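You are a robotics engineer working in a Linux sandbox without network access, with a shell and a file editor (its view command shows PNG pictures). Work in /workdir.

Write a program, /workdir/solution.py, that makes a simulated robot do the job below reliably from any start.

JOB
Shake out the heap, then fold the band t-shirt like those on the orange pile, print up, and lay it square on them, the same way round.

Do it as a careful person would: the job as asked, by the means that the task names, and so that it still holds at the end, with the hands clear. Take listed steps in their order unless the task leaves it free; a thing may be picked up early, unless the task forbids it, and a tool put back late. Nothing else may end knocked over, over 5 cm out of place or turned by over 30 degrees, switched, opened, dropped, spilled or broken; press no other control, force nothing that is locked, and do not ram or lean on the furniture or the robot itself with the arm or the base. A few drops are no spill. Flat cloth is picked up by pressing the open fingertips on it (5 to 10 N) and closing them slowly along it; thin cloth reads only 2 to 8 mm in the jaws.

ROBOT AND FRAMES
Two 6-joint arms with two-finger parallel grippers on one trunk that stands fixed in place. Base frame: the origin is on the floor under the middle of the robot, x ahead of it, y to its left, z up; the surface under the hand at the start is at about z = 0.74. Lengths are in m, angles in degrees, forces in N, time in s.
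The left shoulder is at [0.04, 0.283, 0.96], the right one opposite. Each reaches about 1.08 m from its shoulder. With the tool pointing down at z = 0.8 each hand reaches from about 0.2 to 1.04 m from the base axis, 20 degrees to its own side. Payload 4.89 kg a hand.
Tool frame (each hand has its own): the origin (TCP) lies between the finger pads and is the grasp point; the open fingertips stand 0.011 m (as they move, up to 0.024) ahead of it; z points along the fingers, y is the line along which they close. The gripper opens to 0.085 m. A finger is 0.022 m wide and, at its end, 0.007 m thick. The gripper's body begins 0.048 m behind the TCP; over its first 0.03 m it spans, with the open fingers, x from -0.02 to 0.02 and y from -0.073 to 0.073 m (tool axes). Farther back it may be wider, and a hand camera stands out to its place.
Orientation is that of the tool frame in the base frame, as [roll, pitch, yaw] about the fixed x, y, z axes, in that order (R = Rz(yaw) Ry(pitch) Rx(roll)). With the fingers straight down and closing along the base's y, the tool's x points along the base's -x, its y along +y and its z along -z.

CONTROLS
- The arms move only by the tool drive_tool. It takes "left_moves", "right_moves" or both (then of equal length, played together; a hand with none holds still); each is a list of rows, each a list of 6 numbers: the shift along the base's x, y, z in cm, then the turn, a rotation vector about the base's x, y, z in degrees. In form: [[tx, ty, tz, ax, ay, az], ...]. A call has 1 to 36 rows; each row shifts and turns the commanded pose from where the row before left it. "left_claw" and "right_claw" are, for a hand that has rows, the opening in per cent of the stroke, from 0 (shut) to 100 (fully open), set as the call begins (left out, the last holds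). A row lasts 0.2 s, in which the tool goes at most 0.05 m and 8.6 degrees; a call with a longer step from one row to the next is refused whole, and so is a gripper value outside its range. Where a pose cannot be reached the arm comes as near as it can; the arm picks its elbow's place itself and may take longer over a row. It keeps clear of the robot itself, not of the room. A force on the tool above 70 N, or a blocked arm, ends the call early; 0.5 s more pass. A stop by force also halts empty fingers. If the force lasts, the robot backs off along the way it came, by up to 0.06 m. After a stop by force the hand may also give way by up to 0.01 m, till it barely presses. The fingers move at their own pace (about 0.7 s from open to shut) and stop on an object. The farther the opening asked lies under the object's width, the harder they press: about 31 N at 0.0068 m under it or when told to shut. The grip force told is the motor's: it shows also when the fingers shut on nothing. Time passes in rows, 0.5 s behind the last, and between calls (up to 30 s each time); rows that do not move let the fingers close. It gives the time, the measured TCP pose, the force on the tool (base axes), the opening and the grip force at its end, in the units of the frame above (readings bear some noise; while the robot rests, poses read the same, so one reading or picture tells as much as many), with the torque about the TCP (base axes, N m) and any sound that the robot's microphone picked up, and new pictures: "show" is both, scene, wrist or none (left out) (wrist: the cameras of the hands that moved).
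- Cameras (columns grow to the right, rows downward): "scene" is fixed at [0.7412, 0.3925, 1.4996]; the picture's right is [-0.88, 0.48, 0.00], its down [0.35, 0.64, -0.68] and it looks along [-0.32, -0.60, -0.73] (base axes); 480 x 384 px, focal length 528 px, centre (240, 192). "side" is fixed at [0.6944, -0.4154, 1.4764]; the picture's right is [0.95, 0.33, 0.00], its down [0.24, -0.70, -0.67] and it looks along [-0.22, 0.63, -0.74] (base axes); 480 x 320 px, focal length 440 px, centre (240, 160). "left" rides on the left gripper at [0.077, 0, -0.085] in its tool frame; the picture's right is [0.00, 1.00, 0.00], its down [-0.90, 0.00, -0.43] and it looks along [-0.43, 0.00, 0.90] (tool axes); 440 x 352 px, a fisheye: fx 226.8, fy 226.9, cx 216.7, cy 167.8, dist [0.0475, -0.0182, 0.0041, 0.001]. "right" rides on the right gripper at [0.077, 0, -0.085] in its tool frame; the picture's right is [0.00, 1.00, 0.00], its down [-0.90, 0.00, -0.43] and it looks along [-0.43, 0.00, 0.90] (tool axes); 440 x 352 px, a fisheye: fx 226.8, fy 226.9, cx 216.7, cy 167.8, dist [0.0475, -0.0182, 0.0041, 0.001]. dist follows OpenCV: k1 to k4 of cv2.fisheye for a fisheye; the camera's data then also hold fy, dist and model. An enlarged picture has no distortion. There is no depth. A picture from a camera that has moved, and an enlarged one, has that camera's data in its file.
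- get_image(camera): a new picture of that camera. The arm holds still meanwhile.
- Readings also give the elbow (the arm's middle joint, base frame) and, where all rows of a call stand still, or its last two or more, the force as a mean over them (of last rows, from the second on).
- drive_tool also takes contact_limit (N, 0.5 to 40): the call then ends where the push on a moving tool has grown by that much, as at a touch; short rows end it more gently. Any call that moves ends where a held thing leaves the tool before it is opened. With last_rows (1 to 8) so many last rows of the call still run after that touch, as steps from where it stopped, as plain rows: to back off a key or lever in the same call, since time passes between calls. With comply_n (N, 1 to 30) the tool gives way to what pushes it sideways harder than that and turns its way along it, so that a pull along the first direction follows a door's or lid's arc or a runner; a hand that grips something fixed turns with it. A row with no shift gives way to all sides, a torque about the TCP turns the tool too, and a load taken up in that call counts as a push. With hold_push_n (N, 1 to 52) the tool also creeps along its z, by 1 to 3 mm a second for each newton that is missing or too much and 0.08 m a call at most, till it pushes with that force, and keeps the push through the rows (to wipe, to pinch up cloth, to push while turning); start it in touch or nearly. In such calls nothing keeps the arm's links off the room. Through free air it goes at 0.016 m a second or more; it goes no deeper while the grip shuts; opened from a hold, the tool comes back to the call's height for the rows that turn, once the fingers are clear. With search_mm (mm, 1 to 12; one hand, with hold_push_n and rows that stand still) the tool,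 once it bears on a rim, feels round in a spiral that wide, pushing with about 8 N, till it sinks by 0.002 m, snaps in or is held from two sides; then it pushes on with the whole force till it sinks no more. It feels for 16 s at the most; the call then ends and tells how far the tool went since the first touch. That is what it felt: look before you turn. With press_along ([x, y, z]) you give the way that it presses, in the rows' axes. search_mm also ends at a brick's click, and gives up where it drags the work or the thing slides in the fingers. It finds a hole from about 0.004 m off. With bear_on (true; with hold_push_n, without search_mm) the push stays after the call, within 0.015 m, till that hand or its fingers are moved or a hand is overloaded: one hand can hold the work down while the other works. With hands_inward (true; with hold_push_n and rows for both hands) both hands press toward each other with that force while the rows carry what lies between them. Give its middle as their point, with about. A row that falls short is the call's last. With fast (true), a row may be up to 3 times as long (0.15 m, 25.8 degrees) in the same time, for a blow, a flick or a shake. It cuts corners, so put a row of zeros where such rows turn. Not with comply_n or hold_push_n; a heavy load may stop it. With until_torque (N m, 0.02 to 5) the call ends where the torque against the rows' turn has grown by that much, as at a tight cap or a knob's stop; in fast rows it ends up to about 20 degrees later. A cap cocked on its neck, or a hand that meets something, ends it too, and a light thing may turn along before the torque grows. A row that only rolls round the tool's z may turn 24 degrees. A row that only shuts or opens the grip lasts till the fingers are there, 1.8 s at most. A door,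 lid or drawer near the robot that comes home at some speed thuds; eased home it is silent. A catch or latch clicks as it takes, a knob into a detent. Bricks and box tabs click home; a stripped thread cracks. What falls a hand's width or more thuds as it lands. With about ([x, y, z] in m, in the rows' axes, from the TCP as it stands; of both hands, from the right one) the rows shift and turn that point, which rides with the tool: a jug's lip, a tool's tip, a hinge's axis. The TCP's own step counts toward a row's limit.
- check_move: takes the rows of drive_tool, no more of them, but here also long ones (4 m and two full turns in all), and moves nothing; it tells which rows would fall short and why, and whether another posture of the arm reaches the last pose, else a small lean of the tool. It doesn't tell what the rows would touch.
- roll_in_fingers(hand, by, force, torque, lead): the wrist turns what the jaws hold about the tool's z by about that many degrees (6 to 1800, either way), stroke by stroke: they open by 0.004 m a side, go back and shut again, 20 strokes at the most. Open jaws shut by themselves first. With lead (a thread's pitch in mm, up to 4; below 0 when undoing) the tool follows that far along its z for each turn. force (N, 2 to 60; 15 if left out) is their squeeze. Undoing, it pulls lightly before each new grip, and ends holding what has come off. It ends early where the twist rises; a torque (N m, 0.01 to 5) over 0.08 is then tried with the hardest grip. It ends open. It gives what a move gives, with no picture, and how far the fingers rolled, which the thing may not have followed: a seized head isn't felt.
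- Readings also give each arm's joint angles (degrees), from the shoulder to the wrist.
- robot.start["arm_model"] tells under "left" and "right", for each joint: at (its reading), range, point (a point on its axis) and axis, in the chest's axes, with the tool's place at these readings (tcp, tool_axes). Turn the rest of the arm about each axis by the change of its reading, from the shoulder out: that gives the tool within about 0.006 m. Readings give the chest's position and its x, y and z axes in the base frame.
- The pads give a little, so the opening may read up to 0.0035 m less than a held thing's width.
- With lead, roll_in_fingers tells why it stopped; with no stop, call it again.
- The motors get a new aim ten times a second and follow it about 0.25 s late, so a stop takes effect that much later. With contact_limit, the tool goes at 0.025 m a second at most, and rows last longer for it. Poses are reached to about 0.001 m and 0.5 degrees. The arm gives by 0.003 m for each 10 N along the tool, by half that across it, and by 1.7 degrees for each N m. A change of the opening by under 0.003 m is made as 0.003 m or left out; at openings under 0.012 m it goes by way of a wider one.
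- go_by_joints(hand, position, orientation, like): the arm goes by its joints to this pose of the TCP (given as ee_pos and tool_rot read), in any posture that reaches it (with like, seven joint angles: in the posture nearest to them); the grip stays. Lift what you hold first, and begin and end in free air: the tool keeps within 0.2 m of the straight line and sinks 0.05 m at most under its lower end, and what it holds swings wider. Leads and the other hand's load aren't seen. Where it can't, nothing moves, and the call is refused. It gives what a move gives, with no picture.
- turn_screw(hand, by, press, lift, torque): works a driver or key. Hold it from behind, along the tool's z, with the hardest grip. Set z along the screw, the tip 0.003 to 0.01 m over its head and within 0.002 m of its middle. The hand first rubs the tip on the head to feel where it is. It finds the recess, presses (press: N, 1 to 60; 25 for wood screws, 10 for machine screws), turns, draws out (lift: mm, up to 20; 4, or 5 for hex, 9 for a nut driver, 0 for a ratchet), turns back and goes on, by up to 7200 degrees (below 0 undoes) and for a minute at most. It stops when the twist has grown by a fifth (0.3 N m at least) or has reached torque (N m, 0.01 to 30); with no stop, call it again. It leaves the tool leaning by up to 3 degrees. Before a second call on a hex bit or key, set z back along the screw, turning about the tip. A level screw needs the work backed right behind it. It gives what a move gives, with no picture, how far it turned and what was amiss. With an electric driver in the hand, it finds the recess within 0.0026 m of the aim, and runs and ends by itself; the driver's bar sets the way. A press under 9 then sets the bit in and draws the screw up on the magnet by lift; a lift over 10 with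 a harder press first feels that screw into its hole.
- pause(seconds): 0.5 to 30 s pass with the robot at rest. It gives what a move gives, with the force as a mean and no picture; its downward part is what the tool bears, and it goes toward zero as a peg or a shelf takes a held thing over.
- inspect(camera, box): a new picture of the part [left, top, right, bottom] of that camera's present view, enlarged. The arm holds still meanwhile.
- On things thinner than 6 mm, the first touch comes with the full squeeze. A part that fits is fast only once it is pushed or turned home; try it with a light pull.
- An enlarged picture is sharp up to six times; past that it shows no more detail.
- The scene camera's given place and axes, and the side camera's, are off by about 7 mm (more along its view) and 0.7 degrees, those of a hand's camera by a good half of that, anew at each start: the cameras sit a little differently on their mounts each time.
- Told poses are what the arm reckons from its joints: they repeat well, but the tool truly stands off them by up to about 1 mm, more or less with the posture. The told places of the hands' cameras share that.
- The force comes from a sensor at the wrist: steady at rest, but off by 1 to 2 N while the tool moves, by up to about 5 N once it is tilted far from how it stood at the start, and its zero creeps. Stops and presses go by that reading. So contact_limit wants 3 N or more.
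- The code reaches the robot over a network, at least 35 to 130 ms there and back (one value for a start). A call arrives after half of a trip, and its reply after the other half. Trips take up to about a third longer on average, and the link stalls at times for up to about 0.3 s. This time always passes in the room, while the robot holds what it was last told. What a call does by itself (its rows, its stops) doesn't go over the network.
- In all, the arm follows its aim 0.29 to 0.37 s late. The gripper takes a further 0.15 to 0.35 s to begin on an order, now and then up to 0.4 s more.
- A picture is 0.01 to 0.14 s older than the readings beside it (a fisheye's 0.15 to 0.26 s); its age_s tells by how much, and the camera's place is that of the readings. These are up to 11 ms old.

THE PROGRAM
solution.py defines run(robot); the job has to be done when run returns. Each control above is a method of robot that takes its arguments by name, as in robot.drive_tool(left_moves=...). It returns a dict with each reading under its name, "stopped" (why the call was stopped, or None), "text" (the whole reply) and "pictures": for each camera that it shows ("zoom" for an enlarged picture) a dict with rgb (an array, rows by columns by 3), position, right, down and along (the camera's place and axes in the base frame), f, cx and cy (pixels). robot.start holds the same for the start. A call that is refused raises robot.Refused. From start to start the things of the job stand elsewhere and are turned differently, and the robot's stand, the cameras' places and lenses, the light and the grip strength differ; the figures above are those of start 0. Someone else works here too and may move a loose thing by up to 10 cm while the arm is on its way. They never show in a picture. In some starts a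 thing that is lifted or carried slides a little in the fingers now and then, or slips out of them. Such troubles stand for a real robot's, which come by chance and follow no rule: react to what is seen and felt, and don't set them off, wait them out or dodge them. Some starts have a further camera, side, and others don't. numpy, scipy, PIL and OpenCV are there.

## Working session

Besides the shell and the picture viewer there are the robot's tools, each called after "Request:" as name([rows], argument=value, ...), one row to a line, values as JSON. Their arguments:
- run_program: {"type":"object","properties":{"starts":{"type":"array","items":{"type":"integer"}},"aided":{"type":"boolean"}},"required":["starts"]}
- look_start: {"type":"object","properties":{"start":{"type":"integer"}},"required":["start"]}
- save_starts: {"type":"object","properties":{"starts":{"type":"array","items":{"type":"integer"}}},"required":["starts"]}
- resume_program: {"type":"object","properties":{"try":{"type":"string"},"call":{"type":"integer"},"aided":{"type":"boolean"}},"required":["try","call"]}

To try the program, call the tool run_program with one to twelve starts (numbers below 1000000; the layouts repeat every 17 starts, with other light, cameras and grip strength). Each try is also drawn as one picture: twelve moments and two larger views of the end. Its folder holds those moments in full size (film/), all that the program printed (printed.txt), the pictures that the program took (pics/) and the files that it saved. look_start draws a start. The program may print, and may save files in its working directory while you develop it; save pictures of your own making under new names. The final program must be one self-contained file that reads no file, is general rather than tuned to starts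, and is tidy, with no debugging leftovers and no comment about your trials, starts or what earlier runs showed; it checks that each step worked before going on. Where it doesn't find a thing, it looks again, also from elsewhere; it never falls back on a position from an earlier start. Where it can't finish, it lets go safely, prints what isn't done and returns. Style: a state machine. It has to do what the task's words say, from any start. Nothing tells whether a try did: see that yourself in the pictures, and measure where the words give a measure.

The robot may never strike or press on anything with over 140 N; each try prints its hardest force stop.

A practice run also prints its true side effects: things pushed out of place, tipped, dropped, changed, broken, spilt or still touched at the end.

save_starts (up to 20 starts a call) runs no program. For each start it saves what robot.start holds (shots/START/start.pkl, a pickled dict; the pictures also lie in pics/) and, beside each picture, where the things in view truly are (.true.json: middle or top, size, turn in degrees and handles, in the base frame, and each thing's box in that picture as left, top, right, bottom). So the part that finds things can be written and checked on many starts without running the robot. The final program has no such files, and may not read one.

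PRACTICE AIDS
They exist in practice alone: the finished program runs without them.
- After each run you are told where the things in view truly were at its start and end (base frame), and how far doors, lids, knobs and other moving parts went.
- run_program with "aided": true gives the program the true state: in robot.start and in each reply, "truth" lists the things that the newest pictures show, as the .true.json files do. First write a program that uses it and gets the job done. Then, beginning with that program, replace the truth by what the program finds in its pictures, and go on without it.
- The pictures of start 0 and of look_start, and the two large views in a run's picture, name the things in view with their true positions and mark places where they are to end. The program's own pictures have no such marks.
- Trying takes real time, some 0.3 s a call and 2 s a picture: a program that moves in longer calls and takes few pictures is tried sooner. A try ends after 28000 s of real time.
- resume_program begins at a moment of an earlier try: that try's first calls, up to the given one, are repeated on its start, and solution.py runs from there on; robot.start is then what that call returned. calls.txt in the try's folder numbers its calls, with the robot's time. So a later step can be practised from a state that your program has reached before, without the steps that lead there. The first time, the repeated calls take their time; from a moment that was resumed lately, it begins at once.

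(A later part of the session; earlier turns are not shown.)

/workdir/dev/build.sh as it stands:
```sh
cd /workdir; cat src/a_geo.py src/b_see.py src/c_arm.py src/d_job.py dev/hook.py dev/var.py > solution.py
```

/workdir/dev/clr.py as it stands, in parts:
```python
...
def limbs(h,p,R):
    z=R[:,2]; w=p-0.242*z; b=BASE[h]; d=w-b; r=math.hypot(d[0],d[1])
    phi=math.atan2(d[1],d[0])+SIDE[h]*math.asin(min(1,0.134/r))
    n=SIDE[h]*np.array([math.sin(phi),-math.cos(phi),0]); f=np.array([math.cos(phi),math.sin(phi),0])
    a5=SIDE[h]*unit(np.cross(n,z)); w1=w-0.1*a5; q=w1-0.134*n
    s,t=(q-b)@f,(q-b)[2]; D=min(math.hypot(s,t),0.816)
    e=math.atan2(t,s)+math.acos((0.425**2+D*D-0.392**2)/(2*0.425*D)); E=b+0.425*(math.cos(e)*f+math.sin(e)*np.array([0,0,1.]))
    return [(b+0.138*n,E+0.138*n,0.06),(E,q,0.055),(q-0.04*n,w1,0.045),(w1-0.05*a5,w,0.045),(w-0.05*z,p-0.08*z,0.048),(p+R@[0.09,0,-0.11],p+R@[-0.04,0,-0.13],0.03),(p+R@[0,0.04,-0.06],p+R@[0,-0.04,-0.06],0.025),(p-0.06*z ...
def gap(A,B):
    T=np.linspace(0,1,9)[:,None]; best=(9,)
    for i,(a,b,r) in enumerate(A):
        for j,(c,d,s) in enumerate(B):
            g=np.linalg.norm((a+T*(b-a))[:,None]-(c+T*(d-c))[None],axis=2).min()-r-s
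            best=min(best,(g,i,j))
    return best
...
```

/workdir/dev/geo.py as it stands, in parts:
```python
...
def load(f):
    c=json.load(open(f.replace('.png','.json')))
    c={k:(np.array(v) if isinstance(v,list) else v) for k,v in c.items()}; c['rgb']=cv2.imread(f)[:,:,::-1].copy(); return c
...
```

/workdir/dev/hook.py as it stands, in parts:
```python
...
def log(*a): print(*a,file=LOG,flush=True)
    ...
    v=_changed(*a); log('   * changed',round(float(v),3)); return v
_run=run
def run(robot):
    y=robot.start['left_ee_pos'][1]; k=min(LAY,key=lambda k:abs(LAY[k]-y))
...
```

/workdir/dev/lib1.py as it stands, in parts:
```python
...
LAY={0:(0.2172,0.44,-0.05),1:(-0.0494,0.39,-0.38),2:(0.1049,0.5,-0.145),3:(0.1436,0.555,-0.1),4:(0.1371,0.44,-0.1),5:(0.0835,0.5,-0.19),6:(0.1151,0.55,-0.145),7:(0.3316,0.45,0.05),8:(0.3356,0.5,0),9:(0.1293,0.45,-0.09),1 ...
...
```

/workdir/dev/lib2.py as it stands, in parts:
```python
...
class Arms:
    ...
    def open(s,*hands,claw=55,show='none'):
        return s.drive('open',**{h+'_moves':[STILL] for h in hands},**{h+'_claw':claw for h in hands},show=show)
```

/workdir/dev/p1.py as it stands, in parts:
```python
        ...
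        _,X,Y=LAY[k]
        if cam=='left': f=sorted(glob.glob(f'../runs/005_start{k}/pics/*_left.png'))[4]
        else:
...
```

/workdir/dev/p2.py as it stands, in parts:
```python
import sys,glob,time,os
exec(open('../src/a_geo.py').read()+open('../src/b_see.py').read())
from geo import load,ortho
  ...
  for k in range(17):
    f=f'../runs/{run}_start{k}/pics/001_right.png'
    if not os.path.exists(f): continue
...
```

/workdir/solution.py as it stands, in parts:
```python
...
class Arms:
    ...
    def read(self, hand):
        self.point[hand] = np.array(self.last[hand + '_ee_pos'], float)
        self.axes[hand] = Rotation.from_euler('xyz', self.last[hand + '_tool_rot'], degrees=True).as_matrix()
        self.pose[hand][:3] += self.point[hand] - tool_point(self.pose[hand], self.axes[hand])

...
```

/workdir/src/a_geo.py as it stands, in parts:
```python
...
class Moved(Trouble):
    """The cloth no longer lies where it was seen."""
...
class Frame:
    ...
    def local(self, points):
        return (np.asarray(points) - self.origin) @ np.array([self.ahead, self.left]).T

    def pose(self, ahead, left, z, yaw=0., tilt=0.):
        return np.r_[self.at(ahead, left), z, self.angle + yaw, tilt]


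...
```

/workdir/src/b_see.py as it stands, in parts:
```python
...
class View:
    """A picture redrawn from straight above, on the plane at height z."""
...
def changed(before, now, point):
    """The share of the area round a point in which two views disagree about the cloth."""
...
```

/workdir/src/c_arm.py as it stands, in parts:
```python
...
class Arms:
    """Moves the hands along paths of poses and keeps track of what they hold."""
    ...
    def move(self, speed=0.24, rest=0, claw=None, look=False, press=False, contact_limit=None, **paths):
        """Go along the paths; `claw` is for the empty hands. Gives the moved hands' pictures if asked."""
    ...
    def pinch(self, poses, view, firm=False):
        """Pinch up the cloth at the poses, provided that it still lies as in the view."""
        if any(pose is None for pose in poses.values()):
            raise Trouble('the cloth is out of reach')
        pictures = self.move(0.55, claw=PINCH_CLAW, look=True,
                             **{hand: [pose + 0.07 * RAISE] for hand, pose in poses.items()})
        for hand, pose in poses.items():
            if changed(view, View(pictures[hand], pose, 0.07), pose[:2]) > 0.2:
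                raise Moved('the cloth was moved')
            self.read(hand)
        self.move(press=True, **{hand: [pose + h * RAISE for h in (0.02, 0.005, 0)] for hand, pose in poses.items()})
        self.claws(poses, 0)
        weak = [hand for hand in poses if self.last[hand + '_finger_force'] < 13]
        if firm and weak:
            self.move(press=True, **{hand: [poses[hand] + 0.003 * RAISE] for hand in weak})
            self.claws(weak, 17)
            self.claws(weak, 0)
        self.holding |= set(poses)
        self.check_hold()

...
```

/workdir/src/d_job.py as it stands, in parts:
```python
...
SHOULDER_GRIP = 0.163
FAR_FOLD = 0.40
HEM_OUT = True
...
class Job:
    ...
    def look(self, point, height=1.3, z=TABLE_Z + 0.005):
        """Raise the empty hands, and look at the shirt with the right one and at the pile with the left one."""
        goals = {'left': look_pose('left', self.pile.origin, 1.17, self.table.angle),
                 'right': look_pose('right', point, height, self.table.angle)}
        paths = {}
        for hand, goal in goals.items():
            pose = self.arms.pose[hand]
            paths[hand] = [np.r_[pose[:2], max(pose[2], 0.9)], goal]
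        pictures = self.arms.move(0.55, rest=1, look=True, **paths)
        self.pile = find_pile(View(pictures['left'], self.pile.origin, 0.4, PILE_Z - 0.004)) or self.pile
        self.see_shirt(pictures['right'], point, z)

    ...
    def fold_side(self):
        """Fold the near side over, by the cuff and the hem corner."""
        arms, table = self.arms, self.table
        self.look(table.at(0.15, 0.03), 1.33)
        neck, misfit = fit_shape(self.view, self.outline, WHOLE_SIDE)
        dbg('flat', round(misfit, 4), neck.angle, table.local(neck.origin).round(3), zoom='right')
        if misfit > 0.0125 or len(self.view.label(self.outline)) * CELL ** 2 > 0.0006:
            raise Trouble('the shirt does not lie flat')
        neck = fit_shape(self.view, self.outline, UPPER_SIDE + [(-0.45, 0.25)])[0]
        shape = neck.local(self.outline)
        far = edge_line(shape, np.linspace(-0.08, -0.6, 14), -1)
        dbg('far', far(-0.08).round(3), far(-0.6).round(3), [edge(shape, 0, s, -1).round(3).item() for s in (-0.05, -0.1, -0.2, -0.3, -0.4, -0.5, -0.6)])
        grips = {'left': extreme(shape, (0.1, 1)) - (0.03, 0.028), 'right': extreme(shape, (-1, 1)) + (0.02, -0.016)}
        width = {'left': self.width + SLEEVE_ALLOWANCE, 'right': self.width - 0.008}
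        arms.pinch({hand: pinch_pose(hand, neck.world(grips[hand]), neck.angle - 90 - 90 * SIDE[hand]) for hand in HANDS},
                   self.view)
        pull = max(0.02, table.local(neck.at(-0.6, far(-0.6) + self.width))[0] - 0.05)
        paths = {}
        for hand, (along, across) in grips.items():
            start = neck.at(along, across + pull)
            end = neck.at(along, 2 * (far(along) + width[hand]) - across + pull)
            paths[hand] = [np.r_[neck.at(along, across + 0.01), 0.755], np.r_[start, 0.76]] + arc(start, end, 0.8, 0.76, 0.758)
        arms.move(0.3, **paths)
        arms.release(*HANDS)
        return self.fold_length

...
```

```bash
cd /workdir/dev; cat > mock2.py <<'E'
"""Kinematic stand-in with drawn pictures."""
import pickle, json, sys, numpy as np, cv2, math, time
from scipy.spatial.transform import Rotation
from clr import limbs,gap
from lib1 import LAY
PILE={0:(.476,.592,-18),1:(.9,.13,-45),2:(.472,.507,1),3:(.544,.501,12),4:(.448,.536,10),5:(.485,.366,-9),6:(.55,.48,0),7:(.467,.699,-15),8:(.491,.676,-5),9:(.459,.573,17),10:(.521,.648,16),11:(.568,.542,0),12:(.453,.672,-3),13:(.466,.724,0),14:(.528,.401,0),15:(.478,.573,18),16:(.674,.418,10)}
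def tf(o,a,P):
    c,s=math.cos(math.radians(a)),math.sin(math.radians(a)); return np.array(o)+np.array(P,float)@np.array([[c,s],[-s,c]])
rows,cols=np.mgrid[:352,:440]; x=(cols-216.7)/226.8; y=(rows-167.8)/226.9; td=np.hypot(x,y)+1e-9; t=td.copy(); K=[0.0475,-0.0182,0.0041,0.001]
for _ in range(8): t=td/(1+t*t*np.polyval(K[::-1],t*t))
RAY=np.dstack([np.sin(t)*x/td,np.sin(t)*y/td,np.cos(t)])
HALF=[(-0.02,0),(-.016,.045),(0,.08),(-.06,.214),(-.163,.384),(-.28,.31),(-.273,.26),(-.36,.25),(-.685,.25)]
class Mock:
    class Refused(Exception): pass
    def __init__(s,k):
        s.k=k; s.start=pickle.load(open(f'/workdir/shots/{k}/start.pkl','rb')); s.st=dict(s.start); s.st['text']=''; s.T=(LAY[k][1:],-45 if k==1 else 0); s.stage='survey'; s.job=None
    def world(s):
        f=sys._getframe(); names=[]
        while f:
            names.append(f.f_code.co_name)
            if type(f.f_locals.get('self')).__name__=='Job': s.job=f.f_locals['self']
            f=f.f_back
        im=np.full((700,700,3),(110,90,75),np.uint8); px=lambda P:np.int32(np.round((P-[-0.4,-1.3])/0.004))
        T=lambda P:tf(*s.T,P); fill=lambda P,c:cv2.fillPoly(im,[px(P)],c); O=(200,120,40); W=(235,230,220)
        fill(T([(.59,-2),(2,-2),(2,2),(.59,2)]),(70,30,55)); fill(T([(0,0),(0,-.4),(.59,-.4),(.59,1.5),(-.25,1.5),(-.25,0)]),(140,140,145))
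        rect=lambda a,b,c,d:[(a,c),(b,c),(b,d),(a,d)]; p=PILE[s.k]
        fill(tf(p[:2],p[2],rect(-.19,.19,-.15,.15)),O); fill(tf(p[:2],p[2],rect(-.07,0,-.07,.07)),W)
        if s.job is not None and s.job.table is not None and 'survey' not in names and s.k==1: T=s.job.table.world
        if 'carry' in names: fill(T(rect(.05,.33,-.36,0)),O); fill(T(rect(.12,.26,-.18,-.11)),W)
        elif 'fold_length' in names: fill(T([(.05,-.32),(.33,-.32),(.33,.34),(.27,.365),(.11,.365),(.05,.34)]),O)
        elif 'fold_side' in names: fill(T(tf((.275,.365),88,HALF+[(-.685,-.14),(-.03,-.14),(0,-.08),(-.016,-.045)])),O)
        elif 'find_shoulder' in names or 'shake' in names:
            fill(T(tf((.155,.345),142,HALF+[(-.1,-.3),(0,-.08),(-.016,-.045)])),O); fill(T(tf((.155,.345),142,rect(-.22,-.16,0,.06))),W)
        elif 'take_tail' in names or ('lift' in names and s.st['left_ee_pos'][2]>1.1 and s.st['left_opening']<0.01):
            v=-LAY[s.k][2] if s.k!=1 else 0; fill(T([(.21,v+.03),(.28,v+.15),(.33,v+.5),(.22,v+.5),(.12,v+.12)]),O)
        elif 'check' not in names: fill(T([(.12,.08),(.17,-.12),(.33,-.1),(.35,.05),(.2,.07)]),O)
        return im
    def pic(s,h):
        R=Rotation.from_euler('xyz',s.st[h+'_tool_rot'],degrees=True).as_matrix(); p=np.array(s.st[h+'_ee_pos'])+R@[0.077,0,-0.085]
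        A=np.array([R@v for v in ([0,1,0],[-.903,0,-.43],[-.43,0,.903])]); d=RAY@A; k=(0.745-p[2])/np.minimum(d[...,2],-1e-3)
        im=cv2.remap(s.world(),np.float32((p[0]+k*d[...,0]+0.4)/0.004),np.float32((p[1]+k*d[...,1]+1.3)/0.004),cv2.INTER_LINEAR)
        for P in ([(135,205),(170,205),(170,260),(100,352),(0,352),(0,280),(100,250)],[(305,205),(270,205),(270,260),(340,352),(440,352),(440,280),(340,250)]): cv2.fillPoly(im,[np.int32(P)],(30,30,30))
        return dict(rgb=im,position=p,right=A[0],down=A[1],along=A[2],f=226.8,fy=226.9,cx=216.7,cy=167.8,dist=K,model='fisheye')
    def drive_tool(s,**kw):
        s.st=dict(s.st); n={len(kw[h+'_moves']) for h in ('left','right') if h+'_moves' in kw}; assert len(n)==1; n=n.pop(); assert 1<=n<=36
        p={h:np.array(s.st[h+'_ee_pos'],float) for h in ('left','right')}; R={h:Rotation.from_euler('xyz',s.st[h+'_tool_rot'],degrees=True) for h in p}
        f=3 if kw.get('fast') else 1; worst=(9,); low=9; far=0; j6=0
        for j in range(n):
            for h in p:
                if h+'_moves' not in kw: assert h+'_claw' not in kw; continue
                r=kw[h+'_moves'][j]; assert np.linalg.norm(r[:3])<=5*f and np.linalg.norm(r[3:])<=8.6*f,r
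                p[h]=p[h]+np.array(r[:3])/100*(0.7 if 'contact_limit' in kw else 1); R[h]=Rotation.from_rotvec(r[3:],degrees=True)*R[h]
                low=min(low,(p[h]+R[h].apply([0.115,0,-0.09]))[2]); L=limbs(h,p[h],R[h].as_matrix()); far=max(far,np.linalg.norm(L[1][1]-L[8][1]))
            worst=min(worst,gap(*[limbs(h,p[h],R[h].as_matrix()) for h in p]))
        for h in p:
            s.st[h+'_ee_pos']=[round(float(x),4) for x in p[h]]; s.st[h+'_tool_rot']=list(R[h].as_euler('xyz',degrees=True))
            if h+'_claw' in kw: s.st[h+'_opening']=kw[h+'_claw']*0.00085 or 0.003; s.st[h+'_finger_force']=0 if kw[h+'_claw'] else 20
        s.st['clock']=round(s.st['clock']+0.2*n+0.75,1); s.st['pictures']={h:s.pic(h) for h in p if h+'_moves' in kw} if kw.get('show','none')!='none' else {}
        s.st['stopped']='touch' if 'contact_limit' in kw else None
        s.st['text']=(f'GAP {worst[0]:.3f} {worst[1:]}' if worst[0]<0.03 else '')+(f' LOW {low:.3f}' if low<0.78 else '')+(f' FAR {far:.3f}' if far>0.808 else '')
        return s.st
    def get_image(s,camera): return dict(s.st,pictures={camera:s.pic(camera) if camera in ('left','right') else s.start['pictures'][camera]})
    def inspect(s,camera,box): return dict(s.st,pictures={})
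    def pause(s,seconds): return s.st
    def check_move(s,**kw): return dict(text='ok')
if __name__=='__main__':
  for k in map(int,sys.argv[1:]):
    g={}; exec(open('/workdir/solution.py').read(),g); m=Mock(k); t=time.time(); g['run'](m); g['LOG'].close(); print(k,'clock',m.st['clock'],'cpu',round(time.time()-t,1))
    for l in open('log.txt'):
        if any(w in l for w in ('GAP','LOW','FAR ','far hand','swing')): print('   ',l[:34].strip(),'...',l[-40:].strip())
E
python mock2.py 4; cut -c1-200 log.txt
```

```text
final [-0.178 -0.141] [0.173 0.14 ] [-0.034 -0.001] 0.0086
4 clock 97.8 cpu 1.1
    * far hand right 0.947 ... * far hand right 0.947
    [38] fold_length n19 clk 70.0 (+4. ... 0, 0.0] op 0.003 ff 20 GAP 0.018 (4, 0)
    [40] fold_length n3 clk 72.3 (+1.3 ... , 0.0] op 0.04675 ff 0 GAP 0.027 (4, 1)
    [41] carry/look n12 clk 75.5 (+3.2 ... , 0.0] op 0.04675 ff 0 GAP 0.026 (4, 0)
    * swing 0.2 -1.1 0.279 ... * swing 0.2 -1.1 0.279
layout 4 {'TIP_INSET': 0.03, 'HEM_OUT': False, 'CARRY': 'corner', 'CARRY_LIFT': 0.05}
[1] survey n6 clk 2.0 (+2.0) real 0 | l [0.5158, 0.5, 1.3232] F[0.0, 0.0, 0.0] op 0.08499999999999999 ff 0 | r [0.6251, -0.1503, 1.3232] F[0.0, 0.0, 0.0] op 0.08499999999999999 ff 0 
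[2] survey/look n4 clk 3.5 (+1.5) real 0 | l [0.4348, 0.5321, 1.1932] F[0.0, 0.0, 0.0] op 0.08499999999999999 ff 0 | r [0.6287, -0.1299, 1.3241] F[0.0, 0.0, 0.0] op 0.08499999999999999 ff 0 
[3] lift n5 clk 5.2 (+1.7) real 0 | r [0.4499, -0.62, 1.1432] F[0.0, 0.0, 0.0] op 0.08499999999999999 ff 0 
[4] lift/pinch n7 clk 7.4 (+2.2) real 0 | l [0.5846, -0.0384, 0.8332] F[0.0, 0.0, 0.0] op 0.04675 ff 0 
   * changed 0.0
[5] lift/pinch n4 clk 9.0 (+1.6) real 0 | l [0.5845, -0.0384, 0.7632] F[0.0, 0.0, 0.0] op 0.04675 ff 0 
[6] lift/pinch/claws n1 clk 9.9 (+0.9) real 0 | l [0.5845, -0.0384, 0.7632] F[0.0, 0.0, 0.0] op 0.003 ff 20 
[7] lift n11 clk 12.9 (+3.0) real 0 | l [0.566, -0.0473, 1.5733] F[0.0, 0.0, 0.0] op 0.003 ff 20 
[8] lift n10 clk 15.7 (+2.8) real 0 | l [0.7498, 0.54, 1.1732] F[0.0, 0.0, 0.0] op 0.003 ff 20 | r [0.5898, -0.036, 1.1448] F[0.0, 0.0, 0.0] op 0.08499999999999999 ff 0 
[9] take_tail/pinch n3 clk 17.1 (+1.4) real 0 | r [0.6488, 0.0496, 0.8332] F[0.0, 0.0, 0.0] op 0.04675 ff 0 
   * changed 0.0
[10] take_tail/pinch n4 clk 18.7 (+1.6) real 0 | r [0.6489, 0.0496, 0.7632] F[0.0, 0.0, 0.0] op 0.04675 ff 0 
[11] take_tail/pinch/claws n1 clk 19.6 (+0.9) real 0 | r [0.6489, 0.0496, 0.7632] F[0.0, 0.0, 0.0] op 0.003 ff 20 
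[12] take_tail n9 clk 22.2 (+2.6) real 0 | l [0.5398, 0.3706, 1.3032] F[0.0, 0.0, 0.0] op 0.003 ff 20 | r [0.5399, -0.3265, 1.3032] F[0.0, 0.0, 0.0] op 0.003 ff 20 
[13] take_tail/tauten n2 clk 23.3 (+1.1) real 0 STOP touch | l [0.5398, 0.4276, 1.3032] F[0.0, 0.0, 0.0] op 0.003 ff 20 | r [0.5399, -0.3835, 1.3032] F[0.0, 0.0, 0.0] op 0.003 ff 20 
[14] take_tail n12 clk 26.5 (+3.2) real 0 | l [0.7999, 0.3506, 0.8432] F[0.0, 0.0, 0.0] op 0.003 ff 20 | r [0.8699, -0.3265, 0.8032] F[0.0, 0.0, 0.0] op 0.003 ff 20 
[15] take_tail/release/claws n1 clk 27.4 (+0.9) real 0 | l [0.7999, 0.3506, 0.8432] F[0.0, 0.0, 0.0] op 0.04675 ff 0 
[16] find_shoulder n7 clk 29.5 (+2.1) real 0 | l [0.6478, 0.0564, 1.1932] F[0.0, 0.0, 0.0] op 0.08499999999999999 ff 0 
   * diag 1 0.0016 True 142.0 [-0.569  0.281]
[17] shake/pinch n4 clk 31.1 (+1.6) real 0 | l [0.5355, 0.0847, 0.8332] F[0.0, 0.0, 0.0] op 0.04675 ff 0 
   * changed 0.0
[18] shake/pinch n4 clk 32.7 (+1.6) real 0 | l [0.5355, 0.0847, 0.7632] F[0.0, 0.0, 0.0] op 0.04675 ff 0 
[19] shake/pinch/claws n1 clk 33.7 (+1.0) real 0 | l [0.5355, 0.0847, 0.7632] F[0.0, 0.0, 0.0] op 0.003 ff 20 
[20] shake n11 clk 36.7 (+3.0) real 0 | l [0.4898, 0.1678, 1.3132] F[0.0, 0.0, 0.0] op 0.003 ff 20 | r [0.4899, -0.3637, 1.3932] F[0.0, 0.0, 0.0] op 0.003 ff 20 
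[21] shake/tauten n2 clk 37.9 (+1.2) real 0 STOP touch | l [0.4898, 0.2072, 1.3132] F[0.0, 0.0, 0.0] op 0.003 ff 20 | r [0.4899, -0.4031, 1.3932] F[0.0, 0.0, 0.0] op 0.003 ff 20 
[22] shake n11 clk 40.9 (+3.0) real 0 | l [0.2515, 0.1984, 1.3157] F[0.0, 0.0, 0.0] op 0.003 ff 20 | r [0.2607, -0.3947, 1.4028] F[0.0, 0.0, 0.0] op 0.003 ff 20 
[23] shake n19 clk 45.4 (+4.5) real 0 | l [0.8399, 0.2002, 0.7753] F[0.0, 0.0, 0.0] op 0.003 ff 20 | r [0.7749, -0.3961, 0.7802] F[0.0, 0.0, 0.0] op 0.003 ff 20 
[24] shake/release/claws n1 clk 46.4 (+1.0) real 0 | l [0.8399, 0.2002, 0.7753] F[0.0, 0.0, 0.0] op 0.04675 ff 0 | r [0.7749, -0.3961, 0.7802] F[0.0, 0.0, 0.0] op 0.04675 ff 0 
[25] fold_side/look n9 clk 48.9 (+2.5) real 0 | l [0.43, 0.535, 1.1933] F[0.0, 0.0, 0.0] op 0.04675 ff 0 | r [0.5431, -0.0733, 1.3532] F[0.0, 0.0, 0.0] op 0.04675 ff 0 
   * flat 0.0022 88.0 [0.273 0.364]
[26] fold_side/dbg inspect
   * far -0.139 -0.137 [-0.141, -0.142, -0.139, -0.138, -0.138, -0.137, -0.137]
[27] fold_side/pinch n6 clk 50.9 (+2.0) real 0 | l [0.3551, 0.0893, 0.8333] F[0.0, 0.0, 0.0] op 0.04675 ff 0 | r [0.4554, -0.3914, 0.8332] F[0.0, 0.0, 0.0] op 0.04675 ff 0 
   * changed 0.0
   * changed 0.0
[28] fold_side/pinch n4 clk 52.4 (+1.5) real 0 | l [0.3551, 0.0893, 0.7632] F[0.0, 0.0, 0.0] op 0.04675 ff 0 | r [0.4554, -0.3914, 0.7632] F[0.0, 0.0, 0.0] op 0.04675 ff 0 
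[29] fold_side/pinch/claws n1 clk 53.4 (+1.0) real 0 | l [0.3551, 0.0893, 0.7632] F[0.0, 0.0, 0.0] op 0.003 ff 20 | r [0.4554, -0.3914, 0.7632] F[0.0, 0.0, 0.0] op 0.003 ff 20 
[30] fold_side n14 clk 56.9 (+3.5) real 0 | l [0.6824, 0.0807, 0.7812] F[0.0, 0.0, 0.0] op 0.003 ff 20 | r [0.6017, -0.3952, 0.7812] F[0.0, 0.0, 0.0] op 0.003 ff 20 
[31] fold_side/release/claws n1 clk 57.9 (+1.0) real 0 | l [0.6824, 0.0807, 0.7812] F[0.0, 0.0, 0.0] op 0.04675 ff 0 | r [0.6017, -0.3952, 0.7812] F[0.0, 0.0, 0.0] op 0.04675 ff 0 
[32] fold_length/look n9 clk 60.4 (+2.5) real 0 | l [0.4301, 0.5361, 1.1932] F[0.0, 0.0, 0.0] op 0.04675 ff 0 | r [0.6038, -0.0779, 1.2732] F[0.0, 0.0, 0.0] op 0.04675 ff 0 
   * strip 90.0 0.681 0.279 0.991
[33] fold_length/dbg inspect
   * widths [0.279, 0.279, 0.279, 0.279, 0.279, 0.279, 0.279]
   * far hand right 0.947
[34] fold_length n4 clk 61.9 (+1.5) real 0 | l [0.5021, 0.362, 0.9957] F[0.0, 0.0, 0.0] op 0.04675 ff 0 | r [0.7368, 0.1021, 0.9953] F[0.0, 0.0, 0.0] op 0.04675 ff 0 
[35] fold_length/pinch n2 clk 63.0 (+1.1) real 0 | l [0.5021, 0.232, 0.8367] F[0.0, 0.0, 0.0] op 0.04675 ff 0 | r [0.7368, 0.2321, 0.8363] F[0.0, 0.0, 0.0] op 0.04675 ff 0 
   * changed 0.0
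   * changed 0.0
[36] fold_length/pinch n4 clk 64.5 (+1.5) real 0 | l [0.5021, 0.232, 0.7667] F[0.0, 0.0, 0.0] op 0.04675 ff 0 | r [0.7369, 0.232, 0.7663] F[0.0, 0.0, 0.0] op 0.04675 ff 0 
[37] fold_length/pinch/claws n1 clk 65.5 (+1.0) real 0 | l [0.5021, 0.232, 0.7667] F[0.0, 0.0, 0.0] op 0.003 ff 20 | r [0.7369, 0.232, 0.7663] F[0.0, 0.0, 0.0] op 0.003 ff 20 
[38] fold_length n19 clk 70.0 (+4.5) real 0 | l [0.4981, -0.406, 0.7877] F[0.0, 0.0, 0.0] op 0.003 ff 20 | r [0.7469, -0.406, 0.7852] F[0.0, 0.0, 0.0] op 0.003 ff 20 GAP 0.018 (4, 0)
[39] fold_length/release/claws n1 clk 71.0 (+1.0) real 0 | l [0.4981, -0.406, 0.7877] F[0.0, 0.0, 0.0] op 0.04675 ff 0 | r [0.7469, -0.406, 0.7852] F[0.0, 0.0, 0.0] op 0.04675 ff 0 
[40] fold_length n3 clk 72.3 (+1.3) real 0 | l [0.4971, -0.4191, 0.9299] F[0.0, 0.0, 0.0] op 0.04675 ff 0 | r [0.7469, -0.421, 0.9252] F[0.0, 0.0, 0.0] op 0.04675 ff 0 GAP 0.027 (4, 1)
[41] carry/look n12 clk 75.5 (+3.2) real 0 | l [0.4299, 0.5361, 1.1932] F[0.0, 0.0, 0.0] op 0.04675 ff 0 | r [0.6146, -0.266, 1.1932] F[0.0, 0.0, 0.0] op 0.04675 ff 0 GAP 0.026 (4, 0)
   * pack -90.0 0.351 0.273 1.0 [-0.035  0.003] 0.0095
[42] carry/dbg inspect
   * pile [0.443 0.536] 9.8 0.361 0.289
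[43] carry n4 clk 77.0 (+1.5) real 0 | r [0.4501, -0.62, 1.1432] F[0.0, 0.0, 0.0] op 0.04675 ff 0 
[44] carry/pinch n8 clk 79.3 (+2.3) real 0 | l [0.7335, -0.1231, 0.8362] F[0.0, 0.0, 0.0] op 0.04675 ff 0 
   * changed 0.0
[45] carry/pinch n4 clk 80.8 (+1.5) real 0 | l [0.7334, -0.123, 0.7662] F[0.0, 0.0, 0.0] op 0.04675 ff 0 
[46] carry/pinch/claws n1 clk 81.8 (+1.0) real 0 | l [0.7334, -0.123, 0.7662] F[0.0, 0.0, 0.0] op 0.003 ff 20 
   * swing 0.2 -1.1 0.279
[47] carry n11 clk 84.8 (+3.0) real 0 | l [0.8201, 0.2562, 0.7812] F[0.0, 0.0, 0.0] op 0.003 ff 20 
[48] carry n5 clk 86.5 (+1.7) real 0 | r [0.5377, -0.1064, 1.2756] F[0.0, 0.0, 0.0] op 0.08499999999999999 ff 0 
   * at [0.82  0.256] -71
[49] carry n13 clk 89.8 (+3.3) real 0 | l [0.7319, 0.5565, 0.828] F[0.0, 0.0, 0.0] op 0.003 ff 20 | r [0.5377, -0.1064, 1.2756] F[0.0, 0.0, 0.0] op 0.08499999999999999 ff 0 
   * at [0.732 0.556] -40
[50] carry n7 clk 92.0 (+2.2) real 0 | l [0.4508, 0.5321, 0.8522] F[0.0, 0.0, 0.0] op 0.003 ff 20 | r [0.5377, -0.1064, 1.2756] F[0.0, 0.0, 0.0] op 0.08499999999999999 ff 0 
   * at [0.451 0.532] 7
[51] carry n5 clk 93.8 (+1.8) real 0 | l [0.271, 0.6176, 0.8169] F[0.0, 0.0, 0.0] op 0.003 ff 20 | r [0.5377, -0.1064, 1.2756] F[0.0, 0.0, 0.0] op 0.08499999999999999 ff 0 
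   * at [0.269 0.616] 9
[52] carry/release/claws n1 clk 94.8 (+1.0) real 0 | l [0.271, 0.6176, 0.8169] F[0.0, 0.0, 0.0] op 0.04675 ff 0 
[53] carry n3 clk 96.1 (+1.3) real 0 | l [0.2567, 0.6157, 0.9577] F[0.0, 0.0, 0.0] op 0.04675 ff 0 
[54] check n5 clk 97.8 (+1.7) real 0 | l [0.4302, 0.5336, 1.1932] F[0.0, 0.0, 0.0] op 0.08499999999999999 ff 0 
   * final [-0.178 -0.141] [0.173 0.14 ] [-0.034 -0.001] 0.0086
[55] check/dbg inspect
```

```bash
cd /workdir/src; python - <<'E'
s=open('d_job.py').read()
s=s.replace("pictures = self.arms.move(0.55, rest=1, look=True, **paths)","pictures = self.arms.move(0.55, rest=1, claw=100, look=True, **paths)")
s=s.replace("FAR_FOLD = 0.40","FAR_FOLD = 0.41")
s=s.replace("""        width = {'left'""","""        grips['right'][1] -= max(0., 0.032 - table.local(neck.world(grips['right']))[0])
        width = {'left'""")
open('d_job.py','w').write(s)
s=open('../dev/hook.py').read()
s=s.replace("_run=run\n","""_drive=Arms.drive
def drive(s,rows,claw=None,**o):
    import sys
    if sys._getframe(2).f_code.co_name=='fold_length' and len(s.holding)==2:
        try:
            r=s.robot.check_move(**{h+'_moves':rows[h] for h in rows}); log('   * keys',{a:b for a,b in r.items() if a!='text' and not a.startswith(('left_','right_','chest'))})
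        except Exception as e: log('check_move',e)
    return _drive(s,rows,claw,**o)
Arms.drive=drive
_run=run
""")
open('../dev/hook.py','w').write(s)
E
sh ../dev/build.sh; cd ../dev; python mock2.py 0 2 3 5 7 8 9 10 12 13 15 16 1 2>&1 | cut -c1-100
```

```text
final [-0.18  -0.137] [0.175 0.141] [-0.034  0.001] 0.0088
0 clock 96.2 cpu 1.2
    * far hand right 0.984 ... * far hand right 0.984
    [35] fold_length/pinch n2 clk 63.6 ... , 0.0] op 0.04675 ff 0 GAP 0.018 (5, 3)
    [36] fold_length/pinch n4 clk 65.2 ... , 0.0] op 0.04675 ff 0 GAP 0.018 (5, 3)
    [37] fold_length/pinch/claws n1 cl ... 0, 0.0] op 0.003 ff 20 GAP 0.018 (5, 3)
    [39] fold_length n19 clk 70.8 (+4. ... 0, 0.0] op 0.003 ff 20 GAP 0.023 (5, 3)
    [41] fold_length n3 clk 73.1 (+1.3 ... , 0.0] op 0.04675 ff 0 GAP 0.019 (4, 1)
    [42] carry/look n12 clk 76.2 (+3.1 ... 08499999999999999 ff 0 GAP 0.019 (4, 1)
    * swing 0.1 -0.1 0.278 ... * swing 0.1 -0.1 0.278
final [-0.178 -0.141] [0.173 0.139] [-0.036  0.002] 0.0086
2 clock 97.2 cpu 1.2
    * far hand right 1.013 ... * far hand right 1.013
    [39] fold_length n19 clk 70.2 (+4. ... 0, 0.0] op 0.003 ff 20 GAP 0.010 (4, 0)
    [41] fold_length n3 clk 72.5 (+1.3 ... , 0.0] op 0.04675 ff 0 GAP 0.006 (4, 0)
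    [42] carry/look n12 clk 75.7 (+3.2 ... 08499999999999999 ff 0 GAP 0.006 (4, 0)
    * swing 0.16 -0.1 0.279 ... * swing 0.16 -0.1 0.279
final [-0.18  -0.141] [0.174 0.14 ] [-0.035 -0.002] 0.0089
3 clock 100.8 cpu 1.3
    * far hand right 1.033 ... * far hand right 1.033
    [36] fold_length/pinch n4 clk 65.2 ... 0, 0.0, 0.0] op 0.04675 ff 0  LOW 0.774
    [37] fold_length/pinch/claws n1 cl ... .0, 0.0, 0.0] op 0.003 ff 20  LOW 0.774
    [39] fold_length n19 clk 70.8 (+4. ... 0, 0.0] op 0.003 ff 20 GAP 0.004 (4, 0)
    [41] fold_length n3 clk 73.1 (+1.3 ... 0.0] op 0.04675 ff 0 GAP -0.002 (4, 0)
    [42] carry/look n11 clk 76.0 (+2.9 ... 8499999999999999 ff 0 GAP -0.002 (4, 0)
    * swing 0.2 -3.8 0.264 ... * swing 0.2 -3.8 0.264
final [-0.18  -0.139] [0.174 0.141] [-0.034  0.002] 0.009
5 clock 98.8 cpu 1.2
    * far hand right 1.052 ... * far hand right 1.052
    [39] fold_length n19 clk 70.3 (+4. ... 0.003 ff 20 GAP 0.006 (4, 0) LOW 0.774
    [40] fold_length/release/claws n1 ... 0, 0.0, 0.0] op 0.04675 ff 0  LOW 0.774
    [41] fold_length n3 clk 72.5 (+1.3 ... , 0.0] op 0.04675 ff 0 GAP 0.019 (4, 0)
    [42] carry/look n11 clk 75.5 (+3.0 ... 08499999999999999 ff 0 GAP 0.019 (4, 0)
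    * swing 0.2 -2.4 0.264 ... * swing 0.2 -2.4 0.264
final [-0.179 -0.139] [0.174 0.142] [-0.036  0.   ] 0.0088
7 clock 100.0 cpu 1.2
    * far hand left 0.972 ... * far hand left 0.972
    [39] fold_length n19 clk 70.0 (+4. ... 0, 0.0] op 0.003 ff 20 GAP 0.019 (0, 4)
    * swing 0.2 -2.6 0.264 ... * swing 0.2 -2.6 0.264
final [-0.179 -0.139] [0.175 0.139] [-0.034  0.001] 0.0086
8 clock 101.5 cpu 1.2
    * far hand left 1.045 ... * far hand left 1.045
    [39] fold_length n19 clk 71.0 (+4. ... 0, 0.0] op 0.003 ff 20 GAP 0.017 (0, 4)
    * swing 0.2 -2.7 0.264 ... * swing 0.2 -2.7 0.264
final [-0.179 -0.141] [0.174 0.139] [-0.034 -0.001] 0.009
9 clock 100.2 cpu 1.2
    * far hand right 0.963 ... * far hand right 0.963
    [39] fold_length n19 clk 70.0 (+4. ... 0, 0.0] op 0.003 ff 20 GAP 0.017 (4, 0)
    [41] fold_length n3 clk 72.3 (+1.3 ... , 0.0] op 0.04675 ff 0 GAP 0.028 (4, 1)
    [42] carry/look n12 clk 75.5 (+3.2 ... 08499999999999999 ff 0 GAP 0.028 (4, 0)
    * swing 0.2 -4.7 0.263 ... * swing 0.2 -4.7 0.263
final [-0.18  -0.141] [0.175 0.138] [-0.035 -0.002] 0.0088
10 clock 98.5 cpu 1.1
    * far hand left 1.004 ... * far hand left 1.004
    [34] fold_length n4 clk 62.0 (+1.5 ... 08499999999999999 ff 0 GAP 0.028 (0, 4)
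    [35] fold_length/pinch n2 clk 63.1 ... , 0.0] op 0.04675 ff 0 GAP 0.020 (0, 4)
    [39] fold_length n19 clk 70.2 (+4. ... 0, 0.0] op 0.003 ff 20 GAP 0.013 (0, 4)
    * swing 0.2 -2.8 0.28 ... * swing 0.2 -2.8 0.28
final [-0.18  -0.141] [0.175 0.142] [-0.036 -0.   ] 0.0085
12 clock 96.5 cpu 1.1
    * far hand left 0.994 ... * far hand left 0.994
    [35] fold_length/pinch n2 clk 62.5 ... , 0.0] op 0.04675 ff 0 GAP 0.027 (0, 4)
    [39] fold_length n19 clk 69.5 (+4. ... 0, 0.0] op 0.003 ff 20 GAP 0.011 (0, 4)
    * swing 0.14 0.1 0.279 ... * swing 0.14 0.1 0.279
final [-0.178 -0.139] [0.173 0.14 ] [-0.034  0.002] 0.0093
13 clock 97.8 cpu 1.1
    * far hand left 0.965 ... * far hand left 0.965
    [39] fold_length n19 clk 70.3 (+4. ... 0, 0.0] op 0.003 ff 20 GAP 0.018 (0, 4)
    * swing 0.18 0.2 0.278 ... * swing 0.18 0.2 0.278
final [-0.179 -0.142] [0.173 0.139] [-0.036 -0.001] 0.009
15 clock 100.5 cpu 1.1
    * far hand right 0.963 ... * far hand right 0.963
    [39] fold_length n19 clk 70.0 (+4. ... 0, 0.0] op 0.003 ff 20 GAP 0.017 (4, 0)
    [41] fold_length n3 clk 72.3 (+1.3 ... , 0.0] op 0.04675 ff 0 GAP 0.028 (4, 1)
    [42] carry/look n12 clk 75.5 (+3.2 ... 08499999999999999 ff 0 GAP 0.028 (4, 1)
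    * swing 0.2 -6.2 0.263 ... * swing 0.2 -6.2 0.263
TROUBLE fold_length the shoulders are out of reach
TROUBLE fold_length the shoulders are out of reach
16 clock 120.3 cpu 1.8
    * far hand right 1.086 ... * far hand right 1.086
    * far hand right 1.086 ... * far hand right 1.086
TROUBLE carry the cloth is out of reach
TROUBLE carry the cloth is out of reach
1 clock 156.2 cpu 2.4
    [7] lift n11 clk 13.1 (+2.9) real ... 0.003 ff 20 GAP 0.028 (6, 3) FAR 0.893
    [8] lift n10 clk 15.8 (+2.7) real ... 9999999 ff 0 GAP 0.009 (7, 4) FAR 0.871
    [12] take_tail n9 clk 22.4 (+2.6) ... .0, 0.0, 0.0] op 0.003 ff 20  FAR 0.861
    [14] take_tail n12 clk 26.6 (+3.1) ... .0, 0.0, 0.0] op 0.003 ff 20  FAR 0.873
    [15] take_tail/release/claws n1 cl ... 0, 0.0, 0.0] op 0.04675 ff 0  FAR 0.873
    [16] find_shoulder n9 clk 30.2 (+2 ... op 0.08499999999999999 ff 0  FAR 0.872
    [23] shake n22 clk 47.0 (+5.1) rea ... .0, 0.0, 0.0] op 0.003 ff 20  FAR 0.928
    [24] shake/release/claws n1 clk 48 ... 0, 0.0, 0.0] op 0.04675 ff 0  FAR 0.928
    [25] fold_side/look n10 clk 50.8 ( ... op 0.08499999999999999 ff 0  FAR 0.919
    [28] fold_side/pinch n4 clk 54.3 ( ... 0, 0.0, 0.0] op 0.04675 ff 0  LOW 0.773
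    [29] fold_side/pinch/claws n1 clk ... .0, 0.0, 0.0] op 0.003 ff 20  LOW 0.773
    * far hand right 1.081 ... * far hand right 1.081
    [39] fold_length n19 clk 72.3 (+4. ... 0 GAP -0.096 (2, 0) LOW 0.745 FAR 0.814
    [40] fold_length/release/claws n1 ... 0 GAP -0.075 (4, 8) LOW 0.745 FAR 0.814
    [41] fold_length n3 clk 74.5 (+1.3 ... 0 GAP -0.085 (4, 8) LOW 0.760 FAR 0.820
    [42] carry/look n12 clk 77.7 (+3.2 ... 999999 ff 0 GAP -0.087 (4, 0) FAR 0.809
    [51] lift n11 clk 90.8 (+3.0) real ... 0.003 ff 20 GAP 0.027 (6, 3) FAR 0.893
    [52] lift n10 clk 93.5 (+2.7) real ... 9999999 ff 0 GAP 0.009 (7, 4) FAR 0.871
    [56] take_tail n9 clk 99.8 (+2.6) ... .0, 0.0, 0.0] op 0.003 ff 20  FAR 0.861
    [58] take_tail n12 clk 104.2 (+3.2 ... .0, 0.0, 0.0] op 0.003 ff 20  FAR 0.873
    [59] take_tail/release/claws n1 cl ... 0, 0.0, 0.0] op 0.04675 ff 0  FAR 0.873
    [60] find_shoulder n9 clk 107.8 (+ ... op 0.08499999999999999 ff 0  FAR 0.872
    [67] shake n22 clk 124.5 (+5.2) re ... .0, 0.0, 0.0] op 0.003 ff 20  FAR 0.928
    [68] shake/release/claws n1 clk 12 ... 0, 0.0, 0.0] op 0.04675 ff 0  FAR 0.928
    [69] fold_side/look n10 clk 128.2 ... op 0.08499999999999999 ff 0  FAR 0.919
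    [72] fold_side/pinch n4 clk 131.7 ... 0, 0.0, 0.0] op 0.04675 ff 0  LOW 0.773
    [73] fold_side/pinch/claws n1 clk ... .0, 0.0, 0.0] op 0.003 ff 20  LOW 0.773
    * far hand right 1.081 ... * far hand right 1.081
    [83] fold_length n19 clk 149.7 (+4 ... 0 GAP -0.096 (2, 0) LOW 0.745 FAR 0.814
    [84] fold_length/release/claws n1 ... 0 GAP -0.075 (4, 8) LOW 0.745 FAR 0.814
    [85] fold_length n3 clk 151.9 (+1. ... 0 GAP -0.085 (4, 8) LOW 0.760 FAR 0.820
    [86] carry/look n12 clk 155.1 (+3. ... 999999 ff 0 GAP -0.087 (4, 0) FAR 0.809
```

```bash
cd /workdir/dev; cat > p4.py <<'E'
import sys,glob,time,os,re,ast
exec(open('../src/a_geo.py').read()+open('../src/b_see.py').read())
from geo import load
for k in (4,5,2,10):
    fs=sorted(glob.glob(f'../runs/005_start{k}/pics/*.png')); L=[load(f) for f in fs]
    pins=[ast.literal_eval(l.strip()[6:]) for l in open(f'../runs/005_start{k}/log.txt') if l.strip().startswith('pinch')]
    o=[]
    for p in pins[1:]:
        for h,v in p.items():
            idx=[i for i,c in enumerate(L) if fs[i].endswith(h+'.png') and np.linalg.norm(c['position'][:2]-v[:2])<0.17 and 0.87<c['position'][2]<0.95]
            idx=[i for i in idx if L[i]['position'][2]>0.885][:1]
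            if not idx: continue
            i=idx[0]; j=max(j for j in range(i) if L[j]['position'][2]>1.2 and fs[j].endswith(('right.png','left.png')) and (fs[j].endswith('right.png') or p is pins[2]))
            B=View(L[j],v[:2]); N=View(L[i],v[:2],0.07); r=[changed(B,N,np.array(v[:2]))]
            for d in ((0.04,0),(0,0.04),(-0.04,0),(0,-0.04)):
                B2=View(L[j],v[:2]); B2.corner=B2.corner+d; r.append(changed(B2,N,np.array(v[:2])))
            o.append(' '.join('%.2f'%x for x in r))
    print(k,' | '.join(o))
E
python p4.py
```

```text
4 0.00 0.11 0.11 0.12 0.10 | 0.00 0.23 0.01 0.32 0.01 | 0.00 0.14 0.03 0.23 0.07 | 0.00 0.20 0.15 0.17 0.16 | 0.00 0.08 0.13 0.19 0.15 | 0.32 0.18 0.29 0.35 0.33 | 0.02 0.04 0.31 0.03 0.36
5 0.00 0.08 0.16 0.11 0.15 | 0.00 0.18 0.06 0.38 0.01 | 0.00 0.20 0.04 0.21 0.10 | 0.00 0.20 0.23 0.16 0.12 | 0.00 0.05 0.14 0.26 0.19 | 0.43 0.28 0.38 0.37 0.46 | 0.04 0.03 0.41 0.04 0.34
2 0.00 0.15 0.10 0.12 0.08 | 0.00 0.26 0.00 0.29 0.02 | 0.00 0.00 0.00 0.00 0.00 | 0.00 0.09 0.23 0.15 0.15 | 0.00 0.10 0.03 0.28 0.20 | 0.22 0.11 0.19 0.28 0.22 | 0.03 0.03 0.39 0.03 0.27
10 0.00 0.10 0.13 0.10 0.10 | 0.00 0.26 0.00 0.28 0.00 | 0.00 0.00 0.00 0.00 0.00 | 0.01 0.10 0.17 0.24 0.17 | 0.00 0.02 0.11 0.21 0.22 | 0.04 0.03 0.44 0.08 0.30
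```

```bash
cd /workdir/src; python - <<'E'
s=open('c_arm.py').read()
s=s.replace("""        for hand, pose in poses.items():
            if changed(view, View(pictures[hand], pose, 0.07), pose[:2]) > 0.2:
                raise Moved('the cloth was moved')
            self.read(hand)
""","""        if min(changed(view, View(pictures[hand], pose, 0.07), pose[:2]) for hand, pose in poses.items()) > 0.3:
            raise Moved('the cloth was moved')
        for hand in poses:
            self.read(hand)
""")
open('c_arm.py','w').write(s)
E
sh ../dev/build.sh; cd ../dev; python mock2.py 4 | tail -3 | cut -c1-100
```

```text
    [41] fold_length n3 clk 72.3 (+1.3 ... , 0.0] op 0.04675 ff 0 GAP 0.027 (4, 1)
    [42] carry/look n12 clk 75.5 (+3.2 ... 08499999999999999 ff 0 GAP 0.026 (4, 0)
    * swing 0.2 -1.1 0.279 ... * swing 0.2 -1.1 0.279
```

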